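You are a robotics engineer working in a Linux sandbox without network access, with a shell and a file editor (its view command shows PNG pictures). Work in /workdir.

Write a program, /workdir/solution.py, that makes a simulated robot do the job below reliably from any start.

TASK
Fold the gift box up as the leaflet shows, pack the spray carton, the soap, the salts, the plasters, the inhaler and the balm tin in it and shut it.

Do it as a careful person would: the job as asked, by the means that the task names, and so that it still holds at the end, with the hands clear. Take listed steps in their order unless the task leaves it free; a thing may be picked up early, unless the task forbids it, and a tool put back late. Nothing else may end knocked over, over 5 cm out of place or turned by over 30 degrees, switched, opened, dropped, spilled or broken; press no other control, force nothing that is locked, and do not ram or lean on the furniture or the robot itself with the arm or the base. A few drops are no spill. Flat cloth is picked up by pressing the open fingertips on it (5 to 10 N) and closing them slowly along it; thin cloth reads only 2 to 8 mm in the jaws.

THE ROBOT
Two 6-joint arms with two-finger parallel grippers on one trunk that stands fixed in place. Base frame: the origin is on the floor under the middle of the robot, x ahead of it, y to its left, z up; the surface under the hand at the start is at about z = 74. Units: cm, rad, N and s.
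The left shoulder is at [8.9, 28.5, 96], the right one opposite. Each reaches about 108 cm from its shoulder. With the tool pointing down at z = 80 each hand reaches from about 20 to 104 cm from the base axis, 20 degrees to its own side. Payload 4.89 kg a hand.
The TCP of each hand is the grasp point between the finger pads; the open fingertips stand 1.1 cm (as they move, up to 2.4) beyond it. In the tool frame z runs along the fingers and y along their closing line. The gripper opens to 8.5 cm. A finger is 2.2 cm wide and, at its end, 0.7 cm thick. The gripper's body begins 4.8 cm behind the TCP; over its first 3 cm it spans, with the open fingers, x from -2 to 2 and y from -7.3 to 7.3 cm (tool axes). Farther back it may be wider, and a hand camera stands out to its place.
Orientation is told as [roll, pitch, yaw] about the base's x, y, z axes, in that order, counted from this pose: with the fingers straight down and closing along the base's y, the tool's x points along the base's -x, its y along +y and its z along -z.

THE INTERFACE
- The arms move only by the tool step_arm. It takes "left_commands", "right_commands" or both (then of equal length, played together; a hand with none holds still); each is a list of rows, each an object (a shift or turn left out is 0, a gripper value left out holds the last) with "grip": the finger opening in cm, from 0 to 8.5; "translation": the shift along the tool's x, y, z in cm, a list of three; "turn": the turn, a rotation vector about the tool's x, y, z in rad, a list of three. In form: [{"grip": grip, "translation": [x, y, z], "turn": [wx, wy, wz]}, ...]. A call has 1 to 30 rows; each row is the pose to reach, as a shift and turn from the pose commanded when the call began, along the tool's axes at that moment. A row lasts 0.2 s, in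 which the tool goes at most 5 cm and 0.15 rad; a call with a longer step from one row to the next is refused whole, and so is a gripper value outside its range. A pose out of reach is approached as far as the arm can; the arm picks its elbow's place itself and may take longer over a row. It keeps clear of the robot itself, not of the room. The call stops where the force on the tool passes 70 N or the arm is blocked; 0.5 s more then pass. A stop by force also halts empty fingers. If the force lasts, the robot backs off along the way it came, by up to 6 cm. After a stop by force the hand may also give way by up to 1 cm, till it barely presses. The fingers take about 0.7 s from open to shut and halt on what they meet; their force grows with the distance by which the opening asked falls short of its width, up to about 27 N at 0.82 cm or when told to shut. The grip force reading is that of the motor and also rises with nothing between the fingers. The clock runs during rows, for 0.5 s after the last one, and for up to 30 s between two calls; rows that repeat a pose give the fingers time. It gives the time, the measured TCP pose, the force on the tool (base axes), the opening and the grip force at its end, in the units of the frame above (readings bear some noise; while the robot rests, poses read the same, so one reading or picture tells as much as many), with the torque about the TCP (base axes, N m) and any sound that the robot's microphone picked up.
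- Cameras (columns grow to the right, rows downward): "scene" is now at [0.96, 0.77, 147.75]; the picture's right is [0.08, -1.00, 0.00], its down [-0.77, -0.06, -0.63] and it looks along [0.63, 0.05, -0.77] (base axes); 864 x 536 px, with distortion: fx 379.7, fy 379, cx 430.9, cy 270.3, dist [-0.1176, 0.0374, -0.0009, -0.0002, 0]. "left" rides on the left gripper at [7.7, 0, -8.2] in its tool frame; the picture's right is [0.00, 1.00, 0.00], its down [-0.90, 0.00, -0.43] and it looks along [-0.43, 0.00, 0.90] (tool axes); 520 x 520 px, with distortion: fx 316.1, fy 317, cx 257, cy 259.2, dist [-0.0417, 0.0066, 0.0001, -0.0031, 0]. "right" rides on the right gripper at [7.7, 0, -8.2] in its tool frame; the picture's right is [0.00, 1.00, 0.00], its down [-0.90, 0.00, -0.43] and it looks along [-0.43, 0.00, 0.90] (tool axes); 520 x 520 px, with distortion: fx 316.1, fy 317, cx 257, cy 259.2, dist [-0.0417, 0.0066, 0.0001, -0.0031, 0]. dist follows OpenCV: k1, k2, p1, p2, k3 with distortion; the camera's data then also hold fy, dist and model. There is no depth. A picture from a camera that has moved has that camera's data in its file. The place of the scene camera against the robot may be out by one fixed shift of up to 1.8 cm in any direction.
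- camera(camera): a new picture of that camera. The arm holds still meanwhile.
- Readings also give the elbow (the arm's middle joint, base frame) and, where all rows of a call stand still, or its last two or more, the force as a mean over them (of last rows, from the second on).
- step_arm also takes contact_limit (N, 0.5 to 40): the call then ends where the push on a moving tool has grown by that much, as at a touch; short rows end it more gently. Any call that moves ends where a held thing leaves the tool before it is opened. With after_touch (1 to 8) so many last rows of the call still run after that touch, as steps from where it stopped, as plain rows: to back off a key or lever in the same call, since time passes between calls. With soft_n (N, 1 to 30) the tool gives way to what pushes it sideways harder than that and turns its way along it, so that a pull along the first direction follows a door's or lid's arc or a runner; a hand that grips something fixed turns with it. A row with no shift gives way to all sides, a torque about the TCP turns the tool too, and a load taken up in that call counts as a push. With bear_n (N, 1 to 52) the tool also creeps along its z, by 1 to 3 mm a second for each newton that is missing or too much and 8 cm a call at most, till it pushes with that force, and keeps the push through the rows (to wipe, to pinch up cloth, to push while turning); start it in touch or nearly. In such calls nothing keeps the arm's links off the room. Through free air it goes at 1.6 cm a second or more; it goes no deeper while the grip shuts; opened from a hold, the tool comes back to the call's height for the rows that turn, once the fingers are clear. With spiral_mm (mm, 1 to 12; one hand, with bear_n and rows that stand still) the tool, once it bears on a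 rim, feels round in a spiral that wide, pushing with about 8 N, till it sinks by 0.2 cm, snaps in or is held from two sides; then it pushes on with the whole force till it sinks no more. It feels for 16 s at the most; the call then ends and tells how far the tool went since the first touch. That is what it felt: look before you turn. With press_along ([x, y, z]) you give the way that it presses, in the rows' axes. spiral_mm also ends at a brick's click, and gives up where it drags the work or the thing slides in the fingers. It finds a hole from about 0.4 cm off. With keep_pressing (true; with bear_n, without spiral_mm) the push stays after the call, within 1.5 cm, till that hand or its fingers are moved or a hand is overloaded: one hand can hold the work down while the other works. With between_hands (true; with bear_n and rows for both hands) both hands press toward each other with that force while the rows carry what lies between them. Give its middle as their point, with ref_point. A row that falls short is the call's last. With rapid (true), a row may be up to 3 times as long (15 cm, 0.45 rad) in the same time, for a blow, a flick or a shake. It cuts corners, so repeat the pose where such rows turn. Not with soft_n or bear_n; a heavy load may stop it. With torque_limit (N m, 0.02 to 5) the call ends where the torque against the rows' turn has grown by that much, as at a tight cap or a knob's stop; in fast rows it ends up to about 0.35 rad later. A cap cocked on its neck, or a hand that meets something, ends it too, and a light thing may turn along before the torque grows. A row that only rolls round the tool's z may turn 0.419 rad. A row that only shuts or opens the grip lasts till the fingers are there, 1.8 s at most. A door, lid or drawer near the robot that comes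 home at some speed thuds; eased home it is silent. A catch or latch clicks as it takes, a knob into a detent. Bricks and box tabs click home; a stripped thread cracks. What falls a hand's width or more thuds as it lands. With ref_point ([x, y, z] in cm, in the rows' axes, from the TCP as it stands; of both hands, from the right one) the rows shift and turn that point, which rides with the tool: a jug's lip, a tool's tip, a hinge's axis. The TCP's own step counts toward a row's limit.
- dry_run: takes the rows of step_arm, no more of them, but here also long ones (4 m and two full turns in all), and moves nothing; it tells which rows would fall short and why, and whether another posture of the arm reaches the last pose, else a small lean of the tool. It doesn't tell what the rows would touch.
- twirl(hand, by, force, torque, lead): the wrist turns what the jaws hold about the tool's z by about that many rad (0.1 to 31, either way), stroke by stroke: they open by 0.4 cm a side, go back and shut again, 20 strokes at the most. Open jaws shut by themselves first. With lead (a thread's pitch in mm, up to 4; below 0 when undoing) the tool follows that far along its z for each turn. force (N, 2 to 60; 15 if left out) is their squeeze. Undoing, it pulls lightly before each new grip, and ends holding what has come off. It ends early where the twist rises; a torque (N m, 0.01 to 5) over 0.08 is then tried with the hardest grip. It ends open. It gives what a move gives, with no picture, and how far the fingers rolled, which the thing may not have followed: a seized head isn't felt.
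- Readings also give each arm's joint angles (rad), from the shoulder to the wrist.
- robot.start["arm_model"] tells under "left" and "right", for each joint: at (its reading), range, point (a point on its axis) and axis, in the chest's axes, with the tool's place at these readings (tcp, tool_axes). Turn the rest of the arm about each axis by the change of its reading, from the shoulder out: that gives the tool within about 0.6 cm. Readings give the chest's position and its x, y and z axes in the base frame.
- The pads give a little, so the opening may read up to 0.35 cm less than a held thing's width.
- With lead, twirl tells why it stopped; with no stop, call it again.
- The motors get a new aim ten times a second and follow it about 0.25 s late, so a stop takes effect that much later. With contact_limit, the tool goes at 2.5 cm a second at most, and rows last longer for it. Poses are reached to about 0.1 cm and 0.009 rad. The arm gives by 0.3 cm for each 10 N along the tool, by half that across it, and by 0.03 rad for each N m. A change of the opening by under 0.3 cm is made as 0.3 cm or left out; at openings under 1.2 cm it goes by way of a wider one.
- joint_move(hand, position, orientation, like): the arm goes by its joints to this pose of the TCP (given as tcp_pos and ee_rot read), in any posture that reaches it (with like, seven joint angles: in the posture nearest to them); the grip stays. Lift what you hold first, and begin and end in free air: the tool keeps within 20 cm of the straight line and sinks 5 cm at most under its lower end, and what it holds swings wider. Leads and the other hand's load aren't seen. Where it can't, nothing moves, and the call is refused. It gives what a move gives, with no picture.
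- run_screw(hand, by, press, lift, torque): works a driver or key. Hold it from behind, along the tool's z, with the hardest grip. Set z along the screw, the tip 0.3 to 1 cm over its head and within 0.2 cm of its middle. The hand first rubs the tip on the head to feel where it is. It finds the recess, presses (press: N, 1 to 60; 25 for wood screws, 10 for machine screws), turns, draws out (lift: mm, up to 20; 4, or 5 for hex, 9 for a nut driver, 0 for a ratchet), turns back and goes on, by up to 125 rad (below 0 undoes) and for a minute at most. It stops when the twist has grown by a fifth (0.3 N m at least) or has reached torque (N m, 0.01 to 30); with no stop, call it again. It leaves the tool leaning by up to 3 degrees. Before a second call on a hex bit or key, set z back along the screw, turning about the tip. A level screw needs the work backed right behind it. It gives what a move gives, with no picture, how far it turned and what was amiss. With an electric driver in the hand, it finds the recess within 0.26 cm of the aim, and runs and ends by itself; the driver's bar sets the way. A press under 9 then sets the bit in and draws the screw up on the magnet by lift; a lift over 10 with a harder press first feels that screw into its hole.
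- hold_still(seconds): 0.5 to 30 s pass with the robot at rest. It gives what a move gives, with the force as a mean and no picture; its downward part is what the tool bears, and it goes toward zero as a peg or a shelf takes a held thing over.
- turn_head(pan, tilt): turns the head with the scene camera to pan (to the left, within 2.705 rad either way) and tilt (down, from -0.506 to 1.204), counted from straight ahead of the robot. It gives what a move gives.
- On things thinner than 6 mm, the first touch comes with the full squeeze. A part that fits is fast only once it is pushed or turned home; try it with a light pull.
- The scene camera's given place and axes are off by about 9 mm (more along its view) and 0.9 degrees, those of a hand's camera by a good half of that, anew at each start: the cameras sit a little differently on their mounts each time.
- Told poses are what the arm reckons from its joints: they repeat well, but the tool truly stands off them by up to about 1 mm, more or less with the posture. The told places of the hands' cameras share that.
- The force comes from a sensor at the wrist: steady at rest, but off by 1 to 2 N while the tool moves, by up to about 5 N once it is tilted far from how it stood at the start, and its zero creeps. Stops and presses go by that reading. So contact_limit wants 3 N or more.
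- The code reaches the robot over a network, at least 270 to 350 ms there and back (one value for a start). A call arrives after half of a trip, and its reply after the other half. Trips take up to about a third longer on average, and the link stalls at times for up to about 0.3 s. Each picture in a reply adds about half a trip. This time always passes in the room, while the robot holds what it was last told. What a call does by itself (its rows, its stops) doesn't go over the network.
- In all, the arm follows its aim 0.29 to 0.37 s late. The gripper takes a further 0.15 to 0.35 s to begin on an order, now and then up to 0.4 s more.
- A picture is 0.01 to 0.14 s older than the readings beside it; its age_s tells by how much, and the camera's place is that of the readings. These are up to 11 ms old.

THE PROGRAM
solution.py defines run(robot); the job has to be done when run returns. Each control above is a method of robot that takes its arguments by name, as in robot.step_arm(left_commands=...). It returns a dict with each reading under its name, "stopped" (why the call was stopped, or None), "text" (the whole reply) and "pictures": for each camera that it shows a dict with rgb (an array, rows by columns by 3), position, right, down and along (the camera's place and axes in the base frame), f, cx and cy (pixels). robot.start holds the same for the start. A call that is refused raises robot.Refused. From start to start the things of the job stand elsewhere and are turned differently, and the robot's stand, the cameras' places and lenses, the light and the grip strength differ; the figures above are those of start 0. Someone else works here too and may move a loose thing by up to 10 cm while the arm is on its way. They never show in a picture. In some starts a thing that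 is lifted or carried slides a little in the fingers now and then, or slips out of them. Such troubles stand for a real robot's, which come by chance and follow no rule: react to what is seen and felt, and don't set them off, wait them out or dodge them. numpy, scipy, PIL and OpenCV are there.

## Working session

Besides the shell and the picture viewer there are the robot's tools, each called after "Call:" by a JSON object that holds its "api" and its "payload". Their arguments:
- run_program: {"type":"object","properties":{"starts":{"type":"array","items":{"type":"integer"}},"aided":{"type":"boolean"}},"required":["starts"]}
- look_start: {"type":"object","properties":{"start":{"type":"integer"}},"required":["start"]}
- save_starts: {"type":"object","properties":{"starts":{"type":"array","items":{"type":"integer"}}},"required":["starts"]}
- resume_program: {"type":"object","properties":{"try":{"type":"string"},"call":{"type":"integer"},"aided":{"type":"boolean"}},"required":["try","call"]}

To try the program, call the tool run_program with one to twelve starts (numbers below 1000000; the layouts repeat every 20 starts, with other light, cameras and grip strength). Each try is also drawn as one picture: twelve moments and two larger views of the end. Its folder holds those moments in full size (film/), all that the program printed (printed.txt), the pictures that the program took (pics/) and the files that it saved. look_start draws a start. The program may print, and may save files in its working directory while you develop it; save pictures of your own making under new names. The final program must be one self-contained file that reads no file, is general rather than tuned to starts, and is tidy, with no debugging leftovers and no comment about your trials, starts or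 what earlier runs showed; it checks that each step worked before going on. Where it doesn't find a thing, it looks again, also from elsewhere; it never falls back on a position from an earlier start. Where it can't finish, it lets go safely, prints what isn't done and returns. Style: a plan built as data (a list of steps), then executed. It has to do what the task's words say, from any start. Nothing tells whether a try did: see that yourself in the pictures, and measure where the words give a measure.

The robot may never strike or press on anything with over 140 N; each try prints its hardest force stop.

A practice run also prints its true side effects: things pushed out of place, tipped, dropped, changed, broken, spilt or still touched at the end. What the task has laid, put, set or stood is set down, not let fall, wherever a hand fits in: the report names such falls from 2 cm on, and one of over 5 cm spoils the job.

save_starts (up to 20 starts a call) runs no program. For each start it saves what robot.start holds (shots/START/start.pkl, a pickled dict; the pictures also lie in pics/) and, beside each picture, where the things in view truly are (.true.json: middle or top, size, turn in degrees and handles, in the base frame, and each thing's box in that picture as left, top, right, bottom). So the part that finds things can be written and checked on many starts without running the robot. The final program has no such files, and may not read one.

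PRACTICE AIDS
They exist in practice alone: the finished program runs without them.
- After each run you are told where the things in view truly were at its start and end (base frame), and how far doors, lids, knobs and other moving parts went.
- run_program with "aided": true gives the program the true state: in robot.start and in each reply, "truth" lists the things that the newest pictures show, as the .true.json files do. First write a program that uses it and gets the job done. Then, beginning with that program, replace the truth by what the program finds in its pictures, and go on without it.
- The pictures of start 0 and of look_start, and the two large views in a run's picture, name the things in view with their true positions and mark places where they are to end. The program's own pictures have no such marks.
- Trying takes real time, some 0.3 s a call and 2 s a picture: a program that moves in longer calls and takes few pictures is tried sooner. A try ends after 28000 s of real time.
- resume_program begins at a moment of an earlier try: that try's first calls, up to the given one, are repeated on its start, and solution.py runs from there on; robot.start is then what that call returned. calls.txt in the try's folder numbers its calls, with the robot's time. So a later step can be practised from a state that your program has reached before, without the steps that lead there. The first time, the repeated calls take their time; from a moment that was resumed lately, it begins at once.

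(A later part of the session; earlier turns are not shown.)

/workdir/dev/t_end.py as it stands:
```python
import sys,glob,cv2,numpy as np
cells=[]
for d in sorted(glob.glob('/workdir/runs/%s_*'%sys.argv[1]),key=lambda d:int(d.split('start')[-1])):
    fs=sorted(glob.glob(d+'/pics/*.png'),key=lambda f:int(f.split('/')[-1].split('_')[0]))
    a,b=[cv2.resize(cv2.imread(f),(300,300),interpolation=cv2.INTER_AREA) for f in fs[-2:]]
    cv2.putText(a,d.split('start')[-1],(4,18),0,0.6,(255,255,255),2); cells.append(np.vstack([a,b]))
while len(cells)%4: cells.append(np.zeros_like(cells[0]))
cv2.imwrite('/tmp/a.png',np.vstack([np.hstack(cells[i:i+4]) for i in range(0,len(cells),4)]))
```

View /tmp/a.png

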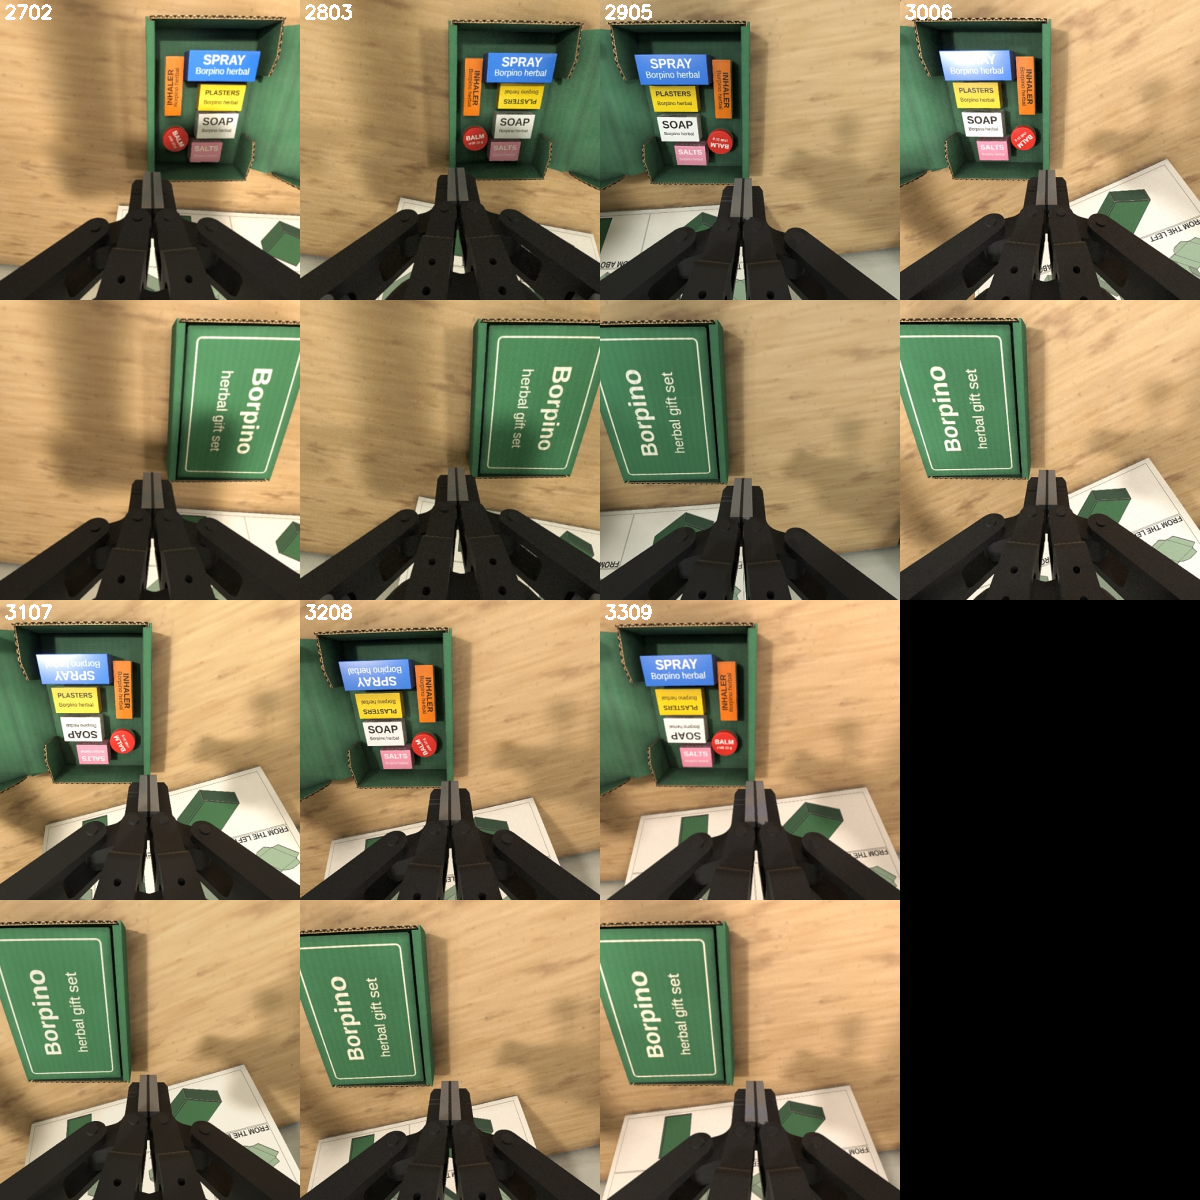

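Call:
{"api": "run_program", "payload": {"starts": [3410,3511,3612,3715,3816,3917,4019], "aided": false}}

```text
start 3410: the program ran to its end; ended at 1078 s after 438 calls; force stops 0; side effects: none; picture: runs/094_start3410/film.png
truly, at the start (base frame, cm): gift box middle [65.1, -3.0, 74.1], turned 160.0 degrees; spray carton middle [54.5, 18.3, 75.6], turned 144.0 degrees; gift box inside top [65.1, -3.2, 74.3], turned 160.0 degrees; soap middle [81.3, 21.4, 75.0], turned -155.0 degrees; salts middle [76.1, -47.1, 75.1], turned -135.0 degrees; plasters middle [58.2, -36.8, 74.8], turned 178.0 degrees; inhaler middle [68.8, -44.5, 75.1], turned 74.0 degrees; balm tin middle [70.0, 30.0, 74.9], turned -25.0 degrees; gift box left lid wing middle [68.8, -24.6, 74.1], turned to 0.0 degrees (shut 90.0, open 0.0); gift box right front ear middle [57.2, 10.3, 74.1], turned to -0.0 degrees (shut 90.0, open 0.0); gift box lid flap middle [55.6, -28.5, 74.1], turned to 0.0 degrees (shut 90.0, open 0.0); box leaflet middle [90.7, -21.9, 87.3], turned -91.0 degrees; purple sample bottle middle [66.6, -59.0, 77.5], turned -78.0 degrees; gift box inner wall middle [70.4, 11.0, 74.1], turned to 0.0 degrees (shut 90.0, open 0.0); gift box wall top middle [69.4, 8.5, 74.1], turned to -0.0 degrees (shut 90.0, open 0.0); gift box lid middle [58.6, -20.5, 74.1], turned to 0.0 degrees (shut 90.0, open 0.0)
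truly, at the end (base frame, cm): gift box middle [64.4, -3.3, 74.1], turned 160.0 degrees; gift box inside top [64.3, -3.5, 74.3], turned 160.0 degrees; yellow sample bottle middle [55.6, -60.0, 77.5], turned -105.0 degrees; purple sample bottle middle [66.6, -59.0, 77.5], turned -78.0 degrees; wooden tray middle [65.0, 51.8, 75.5], turned -90.0 degrees; gift box right front ear middle [60.4, 5.4, 76.6], turned to 89.6 degrees (shut 90.0, open 0.0); gift box wall top middle [66.8, 3.1, 79.0], turned to 81.0 degrees (shut 90.0, open 0.0); gift box back wall middle [61.9, -10.2, 76.6], turned to 87.6 degrees (shut 90.0, open 0.0); gift box front wall middle [66.9, 3.4, 76.6], turned to 89.5 degrees (shut 90.0, open 0.0); gift box inner wall middle [66.6, 2.7, 76.7], turned to 98.1 degrees (shut 90.0, open 0.0); red sample bottle middle [60.6, -67.0, 77.5], turned -87.0 degrees; gift box lid flap middle [66.5, 2.3, 76.3], turned to 84.3 degrees (shut 90.0, open 0.0); gift box right side middle [55.3, 0.0, 76.6], turned to 89.7 degrees (shut 90.0, open 0.0); gift box right lid wing middle [55.9, -0.7, 76.8], turned to 99.2 degrees (shut 90.0, open 0.0); box leaflet middle [90.7, -21.9, 87.3], turned -91.0 degrees; gift box lid middle [64.2, -4.0, 78.6], turned to 95.2 degrees (shut 90.0, open 0.0)
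truly, parts that move: gift box left lid wing turns from 90 (shut) to 0 (open) degrees: 0 at the start, 0 to 171.3 on the way, 99.5 at the end; gift box right front ear turns from 90 (shut) to 0 (open) degrees: -0 at the start, -18.5 to 145.3 on the way, 89.6 at the end; gift box lid flap turns from 90 (shut) to 0 (open) degrees: 0 at the start, 0 to 100.6 on the way, 84.3 at the end; gift box inner wall turns from 90 (shut) to 0 (open) degrees: 0 at the start, -0.2 to 110.2 on the way, 98.1 at the end; gift box wall top turns from 90 (shut) to 0 (open) degrees: -0 at the start, -0.5 to 98.2 on the way, 81 at the end; gift box lid turns from 90 (shut) to 0 (open) degrees: 0 at the start, -0.2 to 95.2 on the way, 95.2 at the end; gift box front wall turns from 90 (shut) to 0 (open) degrees: -0 at the start, -0 to 90.8 on the way, 89.5 at the end; gift box left front ear turns from 90 (shut) to 0 (open) degrees: -0 at the start, -22.4 to 146 on the way, 89.6 at the end

start 3511: the program ran to its end; ended at 1030 s after 416 calls; force stops 0; side effects: none; picture: runs/094_start3511/film.png
truly, at the start (base frame, cm): gift box middle [51.2, -14.5, 74.1], turned 151.0 degrees; spray carton middle [59.4, 13.1, 75.6], turned 10.0 degrees; gift box inside top [51.1, -14.6, 74.3], turned 151.0 degrees; soap middle [46.2, 24.3, 75.0], turned 158.0 degrees; salts middle [57.1, -49.2, 75.1], turned 83.0 degrees; plasters middle [48.2, -53.5, 74.8], turned -82.0 degrees; inhaler middle [66.1, -35.7, 75.1], turned 77.0 degrees; balm tin middle [37.6, 5.6, 74.9], turned -97.0 degrees; purple sample bottle middle [51.6, -64.0, 77.5], turned -78.0 degrees; gift box left lid wing middle [51.6, -36.4, 74.1], turned to 0.0 degrees (shut 90.0, open 0.0); gift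 box inner wall middle [58.5, -1.4, 74.1], turned to -0.0 degrees (shut 90.0, open 0.0); gift box wall top middle [57.2, -3.7, 74.1], turned to -0.0 degrees (shut 90.0, open 0.0); gift box front wall middle [55.9, -6.1, 74.1], turned to -0.0 degrees (shut 90.0, open 0.0); yellow sample bottle middle [40.6, -65.0, 77.5], turned -105.0 degrees; box leaflet middle [79.5, -0.5, 87.3], turned -90.0 degrees; gift box right front ear middle [45.4, -0.1, 74.1], turned to -0.0 degrees (shut 90.0, open 0.0)
truly, at the end (base frame, cm): gift box middle [52.1, -14.5, 74.1], turned 151.0 degrees; gift box inside top [52.1, -14.6, 74.3], turned 151.0 degrees; purple sample bottle middle [51.6, -64.0, 77.5], turned -78.0 degrees; yellow sample bottle middle [40.6, -65.0, 77.5], turned -105.0 degrees; red sample bottle middle [45.6, -72.0, 77.5], turned -87.0 degrees; green sample bottle middle [57.6, -73.0, 77.5], turned -96.0 degrees; gift box wall top middle [55.4, -8.5, 79.0], turned to 80.4 degrees (shut 90.0, open 0.0); gift box back wall middle [48.6, -20.8, 76.6], turned to 87.6 degrees (shut 90.0, open 0.0); gift box front wall middle [55.6, -8.2, 76.6], turned to 89.5 degrees (shut 90.0, open 0.0); wooden tray middle [50.0, 46.8, 75.5], turned -90.0 degrees; gift box right side middle [43.7, -9.8, 76.6], turned to 89.7 degrees (shut 90.0, open 0.0); gift box inner wall middle [55.2, -8.8, 76.7], turned to 98.6 degrees (shut 90.0, open 0.0); gift box right lid wing middle [44.1, -10.6, 76.8], turned to 99.5 degrees (shut 90.0, open 0.0); gift box lid flap middle [55.0, -9.2, 76.3], turned to 84.4 degrees (shut 90.0, open 0.0); blue sample bottle middle [39.6, -79.0, 77.5], turned -69.0 degrees; gift box left lid wing middle [59.7, -19.2, 76.8], turned to 100.0 degrees (shut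 90.0, open 0.0)
truly, parts that move: gift box left lid wing turns from 90 (shut) to 0 (open) degrees: 0 at the start, 0 to 172 on the way, 100 at the end; gift box inner wall turns from 90 (shut) to 0 (open) degrees: -0 at the start, -0 to 109.7 on the way, 98.6 at the end; gift box wall top turns from 90 (shut) to 0 (open) degrees: -0 at the start, -0.3 to 97.7 on the way, 80.4 at the end; gift box front wall turns from 90 (shut) to 0 (open) degrees: -0 at the start, -0 to 90.8 on the way, 89.5 at the end; gift box right front ear turns from 90 (shut) to 0 (open) degrees: -0 at the start, -17.9 to 144 on the way, 89.6 at the end; gift box lid turns from 90 (shut) to 0 (open) degrees: -0 at the start, -0.2 to 95.2 on the way, 95.2 at the end; gift box lid flap turns from 90 (shut) to 0 (open) degrees: 0 at the start, 0 to 100.6 on the way, 84.4 at the end; gift box right lid wing turns from 90 (shut) to 0 (open) degrees: 0 at the start, 0 to 171.2 on the way, 99.5 at the end

start 3612: the program ran to its end; ended at 1086 s after 438 calls; force stops 0; side effects: none; picture: runs/094_start3612/film.png
truly, at the start (base frame, cm): gift box middle [56.9, 8.3, 74.1], turned -173.0 degrees; spray carton middle [46.9, 38.0, 75.6], turned 54.0 degrees; gift box inside top [57.0, 8.1, 74.3], turned -173.0 degrees; soap middle [76.5, 34.7, 75.0], turned 174.0 degrees; salts middle [42.3, -12.4, 75.1], turned 100.0 degrees; plasters middle [57.3, -29.3, 74.8], turned 3.0 degrees; inhaler middle [69.9, -29.7, 75.1], turned -111.0 degrees; balm tin middle [58.9, 34.0, 74.9], turned 100.0 degrees; gift box lid middle [59.1, -10.2, 74.1], turned to -0.0 degrees (shut 90.0, open 0.0); gift box right lid wing middle [48.2, -11.8, 74.1], turned to 0.0 degrees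 (shut 90.0, open 0.0); gift box lid flap middle [60.2, -18.7, 74.1], turned to 0.0 degrees (shut 90.0, open 0.0); gift box back wall middle [58.1, -1.2, 74.1], turned to -0.0 degrees (shut 90.0, open 0.0); gift box right back ear middle [46.1, -2.6, 74.1], turned to 0.0 degrees (shut 90.0, open 0.0); gift box left lid wing middle [70.1, -9.2, 74.1], turned to 0.0 degrees (shut 90.0, open 0.0); gift box left back ear middle [70.0, 0.3, 74.1], turned to 0.0 degrees (shut 90.0, open 0.0); gift box inner wall middle [55.2, 23.2, 74.1], turned to -0.0 degrees (shut 90.0, open 0.0)
truly, at the end (base frame, cm): gift box middle [57.6, 8.1, 74.1], turned -172.0 degrees; gift box inside top [57.6, 8.0, 74.3], turned -172.0 degrees; yellow sample bottle middle [50.6, -50.0, 77.5], turned -105.0 degrees; wooden tray middle [60.0, 61.8, 75.5], turned -90.0 degrees; purple sample bottle middle [61.6, -49.0, 77.5], turned -78.0 degrees; gift box wall top middle [56.6, 14.9, 79.0], turned to 81.1 degrees (shut 90.0, open 0.0); gift box right back ear middle [51.6, 0.4, 76.6], turned to 89.7 degrees (shut 90.0, open 0.0); gift box front wall middle [56.6, 15.2, 76.6], turned to 89.5 degrees (shut 90.0, open 0.0); gift box inner wall middle [56.7, 14.5, 76.7], turned to 97.9 degrees (shut 90.0, open 0.0); gift box back wall middle [58.6, 0.9, 76.6], turned to 87.6 degrees (shut 90.0, open 0.0); gift box lid flap middle [56.8, 14.1, 76.3], turned to 84.4 degrees (shut 90.0, open 0.0); red sample bottle middle [55.6, -57.0, 77.5], turned -87.0 degrees; gift box right lid wing middle [48.8, 6.4, 76.8], turned to 97.7 degrees (shut 90.0, open 0.0); gift box lid middle [57.7, 7.4, 78.6], turned to 95.2 degrees (shut 90.0, open 0.0); gift box right side middle [48.0, 6.8, 76.6], turned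 to 89.7 degrees (shut 90.0, open 0.0); green sample bottle middle [67.6, -58.0, 77.5], turned -96.0 degrees
truly, parts that move: gift box lid turns from 90 (shut) to 0 (open) degrees: -0 at the start, -0.2 to 95.2 on the way, 95.2 at the end; gift box right lid wing turns from 90 (shut) to 0 (open) degrees: 0 at the start, 0 to 168.1 on the way, 97.7 at the end; gift box lid flap turns from 90 (shut) to 0 (open) degrees: 0 at the start, 0 to 99 on the way, 84.4 at the end; gift box back wall turns from 90 (shut) to 0 (open) degrees: -0 at the start, -0 to 88.3 on the way, 87.6 at the end; gift box right back ear turns from 90 (shut) to 0 (open) degrees: 0 at the start, -18.2 to 144.6 on the way, 89.7 at the end; gift box left lid wing turns from 90 (shut) to 0 (open) degrees: 0 at the start, 0 to 170 on the way, 98.7 at the end; gift box left back ear turns from 90 (shut) to 0 (open) degrees: 0 at the start, -18.5 to 144.9 on the way, 85.2 at the end; gift box inner wall turns from 90 (shut) to 0 (open) degrees: -0 at the start, -0.2 to 109.3 on the way, 97.9 at the end

start 3715: the program ran to its end; ended at 1051 s after 416 calls; force stops 0; side effects: none; picture: runs/094_start3715/film.png
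truly, at the start (base frame, cm): gift box middle [58.5, 8.1, 74.1], turned 163.0 degrees; spray carton middle [52.6, 33.6, 75.6], turned -45.0 degrees; gift box inside top [58.4, 7.9, 74.3], turned 163.0 degrees; soap middle [71.3, 31.3, 75.0], turned -88.0 degrees; salts middle [60.4, -27.2, 75.1], turned 60.0 degrees; plasters middle [74.3, -36.4, 74.8], turned 72.0 degrees; inhaler middle [49.7, -29.3, 75.1], turned 124.0 degrees; balm tin middle [66.6, 39.2, 74.9], turned 56.0 degrees; gift box inner wall middle [63.0, 22.4, 74.1], turned to -0.0 degrees (shut 90.0, open 0.0); gift box wall top middle [62.2, 19.8, 74.1], turned to -0.0 degrees (shut 90.0, open 0.0); gift box lid flap middle [50.3, -17.9, 74.1], turned to 0.0 degrees (shut 90.0, open 0.0); gift box front wall middle [61.4, 17.2, 74.1], turned to -0.0 degrees (shut 90.0, open 0.0); gift box left lid wing middle [63.3, -13.3, 74.1], turned to 0.0 degrees (shut 90.0, open 0.0); gift box right front ear middle [49.9, 21.0, 74.1], turned to -0.0 degrees (shut 90.0, open 0.0); gift box lid middle [52.9, -9.7, 74.1], turned to -0.0 degrees (shut 90.0, open 0.0); gift box left front ear middle [72.9, 13.8, 74.1], turned to -0.0 degrees (shut 90.0, open 0.0)
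truly, at the end (base frame, cm): gift box inside top [59.4, 8.4, 74.3], turned 163.0 degrees; wooden tray middle [60.0, 61.8, 75.5], turned -90.0 degrees; yellow sample bottle middle [50.6, -50.0, 77.5], turned -105.0 degrees; purple sample bottle middle [61.6, -49.0, 77.5], turned -78.0 degrees; gift box right front ear middle [55.0, 17.1, 76.6], turned to 89.6 degrees (shut 90.0, open 0.0); gift box wall top middle [61.5, 15.1, 79.0], turned to 80.9 degrees (shut 90.0, open 0.0); gift box back wall middle [57.3, 1.7, 76.6], turned to 88.9 degrees (shut 90.0, open 0.0); gift box front wall middle [61.6, 15.4, 76.6], turned to 89.5 degrees (shut 90.0, open 0.0); gift box inner wall middle [61.4, 14.8, 76.7], turned to 98.2 degrees (shut 90.0, open 0.0); gift box lid flap middle [61.2, 14.4, 76.3], turned to 86.0 degrees (shut 90.0, open 0.0); gift box right side middle [50.2, 11.5, 76.6], turned to 89.6 degrees (shut 90.0, open 0.0); red sample bottle middle [55.6, -57.0, 77.5], turned -87.0 degrees; gift box right lid wing middle [50.8, 10.9, 76.8], turned to 99.1 degrees (shut 90.0, open 0.0); gift box lid middle [59.3, 8.0, 78.6], turned to 93.9 degrees (shut 90.0, open 0.0); gift box left lid wing middle [67.9, 5.5, 76.8], turned to 98.1 degrees (shut 90.0, open 0.0); gift box left side middle [68.7, 5.7, 76.6], turned to 89.6 degrees (shut 90.0, open 0.0)
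truly, parts that move: gift box inner wall turns from 90 (shut) to 0 (open) degrees: -0 at the start, -0.1 to 110.3 on the way, 98.2 at the end; gift box wall top turns from 90 (shut) to 0 (open) degrees: -0 at the start, -0.4 to 98 on the way, 80.9 at the end; gift box lid flap turns from 90 (shut) to 0 (open) degrees: 0 at the start, 0 to 101.3 on the way, 86 at the end; gift box front wall turns from 90 (shut) to 0 (open) degrees: -0 at the start, -0 to 91.5 on the way, 89.5 at the end; gift box left lid wing turns from 90 (shut) to 0 (open) degrees: 0 at the start, 0 to 168.4 on the way, 98.1 at the end; gift box right front ear turns from 90 (shut) to 0 (open) degrees: -0 at the start, -23.9 to 141.6 on the way, 89.6 at the end; gift box lid turns from 90 (shut) to 0 (open) degrees: -0 at the start, -0.2 to 93.9 on the way, 93.9 at the end; gift box left front ear turns from 90 (shut) to 0 (open) degrees: -0 at the start, -18.4 to 143.3 on the way, 89.6 at the end

start 3816: the program ran to its end; ended at 1028 s after 415 calls; force stops 0; side effects: none; picture: runs/094_start3816/film.png
truly, at the start (base frame, cm): gift box middle [46.2, -3.2, 74.1], turned -165.0 degrees; spray carton middle [46.3, 24.4, 75.6], turned -154.0 degrees; gift box inside top [46.2, -3.4, 74.3], turned -165.0 degrees; soap middle [58.6, 16.5, 75.0], turned 1.0 degrees; salts middle [47.8, -42.5, 75.1], turned -68.0 degrees; plasters middle [56.1, -45.0, 74.8], turned -132.0 degrees; inhaler middle [72.4, -41.8, 75.1], turned 47.0 degrees; balm tin middle [55.4, 30.4, 74.9], turned -158.0 degrees; gift box left front ear middle [55.4, 9.3, 74.1], turned to -0.0 degrees (shut 90.0, open 0.0); gift box lid flap middle [53.1, -29.5, 74.1], turned to 0.0 degrees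 (shut 90.0, open 0.0); gift box lid middle [50.9, -21.2, 74.1], turned to 0.0 degrees (shut 90.0, open 0.0); gift box left side middle [57.9, -0.1, 74.1], turned to 0.0 degrees (shut 90.0, open 0.0); gift box inner wall middle [42.4, 11.3, 74.1], turned to 0.0 degrees (shut 90.0, open 0.0); gift box right lid wing middle [40.3, -24.3, 74.1], turned to 0.0 degrees (shut 90.0, open 0.0); gift box wall top middle [43.1, 8.7, 74.1], turned to -0.0 degrees (shut 90.0, open 0.0); gift box front wall middle [43.8, 6.1, 74.1], turned to -0.0 degrees (shut 90.0, open 0.0)
truly, at the end (base frame, cm): gift box middle [46.9, -3.4, 74.1], turned -165.0 degrees; gift box inside top [47.0, -3.6, 74.3], turned -165.0 degrees; yellow sample bottle middle [40.6, -55.0, 77.5], turned -105.0 degrees; purple sample bottle middle [51.6, -54.0, 77.5], turned -78.0 degrees; red sample bottle middle [45.6, -62.0, 77.5], turned -87.0 degrees; gift box right back ear middle [42.0, -11.8, 76.6], turned to 89.7 degrees (shut 90.0, open 0.0); gift box wall top middle [45.1, 3.2, 79.0], turned to 82.3 degrees (shut 90.0, open 0.0); gift box front wall middle [45.0, 3.5, 76.6], turned to 89.5 degrees (shut 90.0, open 0.0); gift box inner wall middle [45.2, 2.9, 76.7], turned to 98.1 degrees (shut 90.0, open 0.0); gift box back wall middle [48.8, -10.4, 76.6], turned to 87.6 degrees (shut 90.0, open 0.0); gift box lid flap middle [45.3, 2.4, 76.3], turned to 82.9 degrees (shut 90.0, open 0.0); wooden tray middle [50.0, 56.8, 75.5], turned -90.0 degrees; green sample bottle middle [57.6, -63.0, 77.5], turned -96.0 degrees; gift box right lid wing middle [38.5, -6.2, 76.8], turned to 100.1 degrees (shut 90.0, open 0.0); gift box right side middle [37.6, -6.0, 76.6], turned to 89.7 degrees (shut 90.0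, open 0.0); blue sample bottle middle [39.6, -69.0, 77.5], turned -69.0 degrees
truly, parts that move: gift box left front ear turns from 90 (shut) to 0 (open) degrees: -0 at the start, -21.3 to 146.1 on the way, 89.6 at the end; gift box lid flap turns from 90 (shut) to 0 (open) degrees: 0 at the start, 0 to 100.8 on the way, 82.9 at the end; gift box lid turns from 90 (shut) to 0 (open) degrees: 0 at the start, -0.2 to 95.2 on the way, 95.2 at the end; gift box left side turns from 90 (shut) to 0 (open) degrees: 0 at the start, 0 to 143.7 on the way, 88.8 at the end; gift box inner wall turns from 90 (shut) to 0 (open) degrees: 0 at the start, -0.2 to 110.2 on the way, 98.1 at the end; gift box right lid wing turns from 90 (shut) to 0 (open) degrees: 0 at the start, 0 to 172 on the way, 100.1 at the end; gift box wall top turns from 90 (shut) to 0 (open) degrees: -0 at the start, -0.5 to 98.3 on the way, 82.3 at the end; gift box front wall turns from 90 (shut) to 0 (open) degrees: -0 at the start, -0 to 90.7 on the way, 89.5 at the end

start 3917: the program ran to its end; ended at 1068 s after 435 calls; force stops 0; side effects: none; picture: runs/094_start3917/film.png
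truly, at the start (base frame, cm): gift box middle [54.7, -16.0, 74.1], turned -157.0 degrees; spray carton middle [43.6, 5.3, 75.6], turned -66.0 degrees; gift box inside top [54.8, -16.2, 74.3], turned -157.0 degrees; soap middle [47.0, 18.3, 75.0], turned -67.0 degrees; salts middle [63.8, -52.8, 75.1], turned 130.0 degrees; plasters middle [73.2, -48.0, 74.8], turned -129.0 degrees; inhaler middle [44.7, -52.5, 75.1], turned 139.0 degrees; balm tin middle [75.5, 22.5, 74.9], turned -76.0 degrees; gift box left front ear middle [61.9, -2.3, 74.1], turned to -0.0 degrees (shut 90.0, open 0.0); gift box right lid wing middle [52.1, -37.8, 74.1], turned to 0.0 degrees (shut 90.0, open 0.0); gift box inner wall middle [48.7, -2.2, 74.1], turned to -0.0 degrees (shut 90.0, open 0.0); gift box lid flap middle [65.5, -41.0, 74.1], turned to 0.0 degrees (shut 90.0, open 0.0); gift box wall top middle [49.8, -4.7, 74.1], turned to -0.0 degrees (shut 90.0, open 0.0); gift box front wall middle [50.9, -7.2, 74.1], turned to -0.0 degrees (shut 90.0, open 0.0); gift box lid middle [62.1, -33.1, 74.1], turned to -0.0 degrees (shut 90.0, open 0.0); gift box left side middle [65.8, -11.2, 74.1], turned to 0.0 degrees (shut 90.0, open 0.0)
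truly, at the end (base frame, cm): gift box middle [55.2, -16.0, 74.1], turned -156.0 degrees; gift box inside top [55.3, -16.2, 74.3], turned -156.0 degrees; yellow sample bottle middle [50.6, -65.0, 77.5], turned -105.0 degrees; purple sample bottle middle [61.6, -64.0, 77.5], turned -78.0 degrees; red sample bottle middle [55.6, -72.0, 77.5], turned -87.0 degrees; gift box right back ear middle [51.6, -25.1, 76.6], turned to 89.7 degrees (shut 90.0, open 0.0); gift box wall top middle [52.5, -9.8, 79.0], turned to 81.0 degrees (shut 90.0, open 0.0); gift box front wall middle [52.3, -9.5, 76.6], turned to 89.5 degrees (shut 90.0, open 0.0); gift box inner wall middle [52.6, -10.1, 76.7], turned to 98.1 degrees (shut 90.0, open 0.0); gift box back wall middle [58.1, -22.7, 76.6], turned to 87.6 degrees (shut 90.0, open 0.0); blue sample bottle middle [49.6, -79.0, 77.5], turned -69.0 degrees; gift box lid flap middle [52.8, -10.5, 76.3], turned to 84.4 degrees (shut 90.0, open 0.0); green sample bottle middle [67.6, -73.0, 77.5], turned -96.0 degrees; gift box right lid wing middle [47.3, -20.1, 76.8], turned to 100.1 degrees (shut 90.0, open 0.0); gift box right side middle [46.3, -19.9, 76.6], turned to 89.7 degrees (shut 90.0, open 0.0); gift box lid middle [55.5, -16.7, 78.6], turned to 95.2 degrees (shut 90.0, open 0.0)
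truly, parts that move: gift box left front ear turns from 90 (shut) to 0 (open) degrees: -0 at the start, -23.1 to 145.5 on the way, 89.6 at the end; gift box right lid wing turns from 90 (shut) to 0 (open) degrees: 0 at the start, 0 to 172 on the way, 100.1 at the end; gift box inner wall turns from 90 (shut) to 0 (open) degrees: -0 at the start, -0 to 110.8 on the way, 98.1 at the end; gift box lid flap turns from 90 (shut) to 0 (open) degrees: 0 at the start, 0 to 100.4 on the way, 84.4 at the end; gift box wall top turns from 90 (shut) to 0 (open) degrees: -0 at the start, -0.3 to 97.6 on the way, 81 at the end; gift box front wall turns from 90 (shut) to 0 (open) degrees: -0 at the start, -0 to 90.7 on the way, 89.5 at the end; gift box lid turns from 90 (shut) to 0 (open) degrees: -0 at the start, -0.2 to 95.2 on the way, 95.2 at the end; gift box left side turns from 90 (shut) to 0 (open) degrees: 0 at the start, 0 to 144.4 on the way, 88.8 at the end

start 4019: the program ran to its end; ended at 1205 s after 498 calls; force stops 0; side effects: none; picture: runs/094_start4019/film.png
truly, at the start (base frame, cm): gift box middle [51.8, -1.6, 74.1], turned 18.0 degrees; spray carton middle [49.5, 32.3, 75.6], turned 177.0 degrees; gift box inside top [51.8, -1.5, 74.3], turned 18.0 degrees; soap middle [63.6, 20.2, 75.0], turned -66.0 degrees; salts middle [67.4, -25.1, 75.1], turned 74.0 degrees; plasters middle [57.6, -24.3, 74.8], turned 159.0 degrees; inhaler middle [46.8, -44.0, 75.1], turned -49.0 degrees; balm tin middle [67.2, 13.1, 74.9], turned 170.0 degrees; gift box inner wall middle [56.5, -15.9, 74.1], turned to 0.0 degrees (shut 90.0, open 0.0); gift box right lid wing middle [56.5, 19.8, 74.1], turned to 0.0 degrees (shut 90.0, open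 0.0); gift box wall top middle [55.6, -13.3, 74.1], turned to -0.0 degrees (shut 90.0, open 0.0); gift box right back ear middle [60.4, 11.2, 74.1], turned to 0.0 degrees (shut 90.0, open 0.0); gift box front wall middle [54.8, -10.7, 74.1], turned to -0.0 degrees (shut 90.0, open 0.0); box leaflet middle [83.3, -12.8, 87.3], turned -91.0 degrees; gift box left front ear middle [43.4, -14.6, 74.1], turned to -0.0 degrees (shut 90.0, open 0.0); gift box right front ear middle [66.3, -7.2, 74.1], turned to -0.0 degrees (shut 90.0, open 0.0)
truly, at the end (base frame, cm): gift box middle [52.7, -1.5, 74.1], turned 17.0 degrees; spray carton middle [47.1, -1.2, 75.9], turned -73.0 degrees; gift box inside top [52.7, -1.3, 74.3], turned 17.0 degrees; soap middle [54.4, 1.7, 75.3], turned 107.0 degrees; salts middle [58.6, 1.7, 75.4], turned 107.0 degrees; plasters middle [50.6, 0.7, 75.1], turned 107.0 degrees; inhaler middle [51.2, -6.2, 75.4], turned 17.0 degrees; balm tin middle [57.9, -3.0, 75.2], turned -68.0 degrees; wooden tray middle [55.0, 51.8, 75.5], turned -90.0 degrees; yellow sample bottle middle [45.6, -60.0, 77.5], turned -105.0 degrees; purple sample bottle middle [56.6, -59.0, 77.5], turned -78.0 degrees; gift box wall top middle [54.7, -8.0, 79.0], turned to 81.2 degrees (shut 90.0, open 0.0); gift box back wall middle [50.6, 5.5, 76.6], turned to 87.6 degrees (shut 90.0, open 0.0); gift box right back ear middle [57.4, 7.1, 76.6], turned to 89.7 degrees (shut 90.0, open 0.0); gift box front wall middle [54.8, -8.4, 76.6], turned to 89.5 degrees (shut 90.0, open 0.0); gift box inner wall middle [54.6, -7.7, 76.7], turned to 97.9 degrees (shut 90.0, open 0.0)
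truly, parts that move: gift box inner wall turns from 90 (shut) to 0 (open) degrees: 0 at the start, -0.2 to 109.9 on the way, 97.9 at the end; gift box right lid wing turns from 90 (shut) to 0 (open) degrees: 0 at the start, 0 to 170.9 on the way, 99.2 at the end; gift box wall top turns from 90 (shut) to 0 (open) degrees: -0 at the start, -0.5 to 97.6 on the way, 81.2 at the end; gift box right back ear turns from 90 (shut) to 0 (open) degrees: 0 at the start, -24.4 to 144.8 on the way, 89.7 at the end; gift box front wall turns from 90 (shut) to 0 (open) degrees: -0 at the start, -0 to 90.9 on the way, 89.5 at the end; gift box left front ear turns from 90 (shut) to 0 (open) degrees: -0 at the start, -16.7 to 143.4 on the way, 89.6 at the end; gift box right front ear turns from 90 (shut) to 0 (open) degrees: -0 at the start, -24.5 to 147.3 on the way, 89.6 at the end; gift box lid turns from 90 (shut) to 0 (open) degrees: 0 at the start, -0.3 to 95.2 on the way, 95.2 at the end
fold the far side up: the finger has slipped off the far side
```

```bash
cd /workdir/dev; python3 t_end.py 094; cmp ../solution.py final_v15.py && cmp ../solution.py ../runs/094_start4019/solution.py && echo same; wc -l ../solution.py; grep -n "open(\|truth\|pickle\|import " ../solution.py; grep -n "#" ../solution.py; cat ../runs/09[234]_*/printed.txt | sort | uniq -c
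```

```text
same
2047 ../solution.py
6:import math
7:import re
8:from dataclasses import astuple, dataclass, replace
10:import cv2
11:import numpy as np
12:from scipy.spatial.transform import Rotation
24:# A picture that shows nothing of use can also leave a fit without a solution.
98:# ---------------------------------------------------------------- pictures
205:# ---------------------------------------------------------------- the box
478:# ---------------------------------------------------------------- the things to pack
642:# ---------------------------------------------------------------- room on the table
746:# ---------------------------------------------------------------- the arms
872:# ---------------------------------------------------------------- looking and getting about
1116:# ---------------------------------------------------------------- picking and placing
1408:# ---------------------------------------------------------------- packing
1523:# ---------------------------------------------------------------- folding
1921:# ---------------------------------------------------------------- shutting
1975:# ---------------------------------------------------------------- the plan
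      1 fold the far side up: the finger has slipped off the far side
      1 make room round the blank: the blank has not slid far enough
      1 pack the balm tin: it has slipped out of the fingers
      1 pack the inhaler: it has slipped out of the fingers
      1 pack the plasters: it has slipped out of the fingers
      4 pack the salts: the fingers have not closed on the middle of the salts
      1 pack the soap: it has slipped out of the fingers
      1 pack the spray carton: it has slipped out of the fingers
```

View /tmp/a.png

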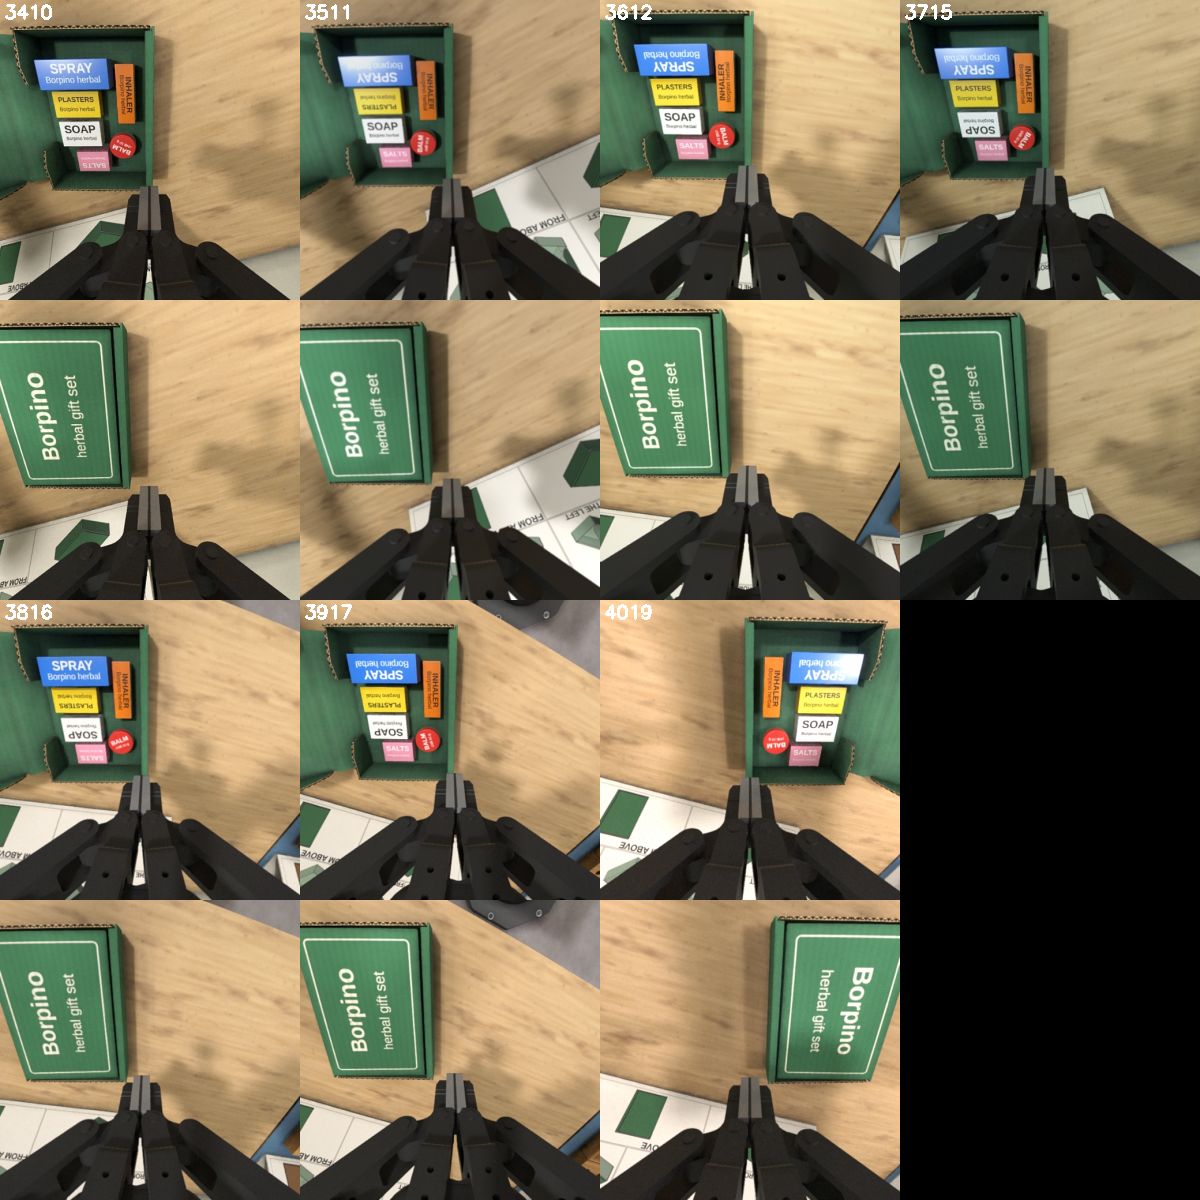

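View /workdir/runs/094_start3715/film.png

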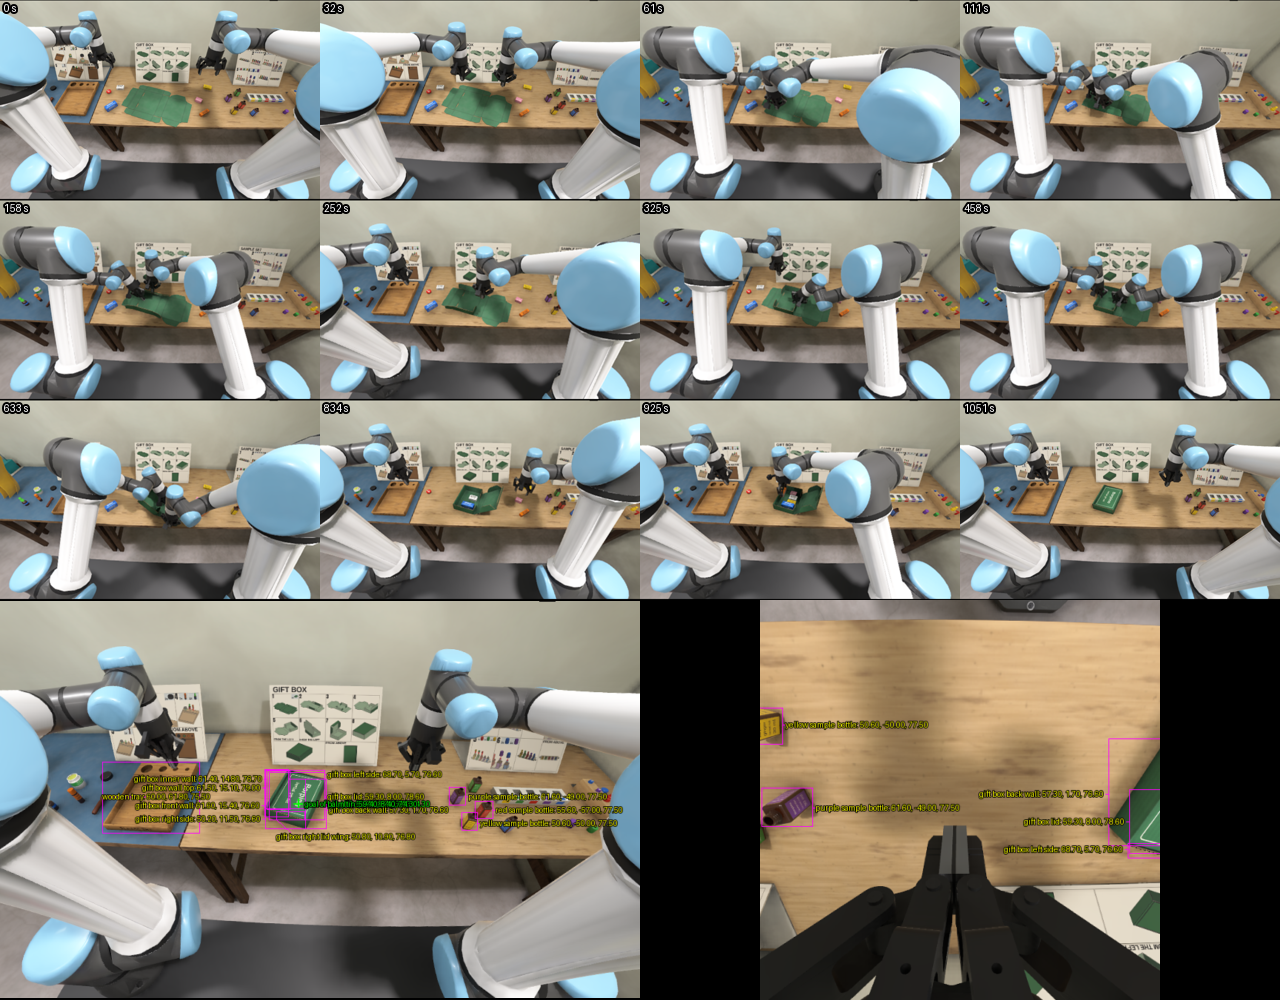

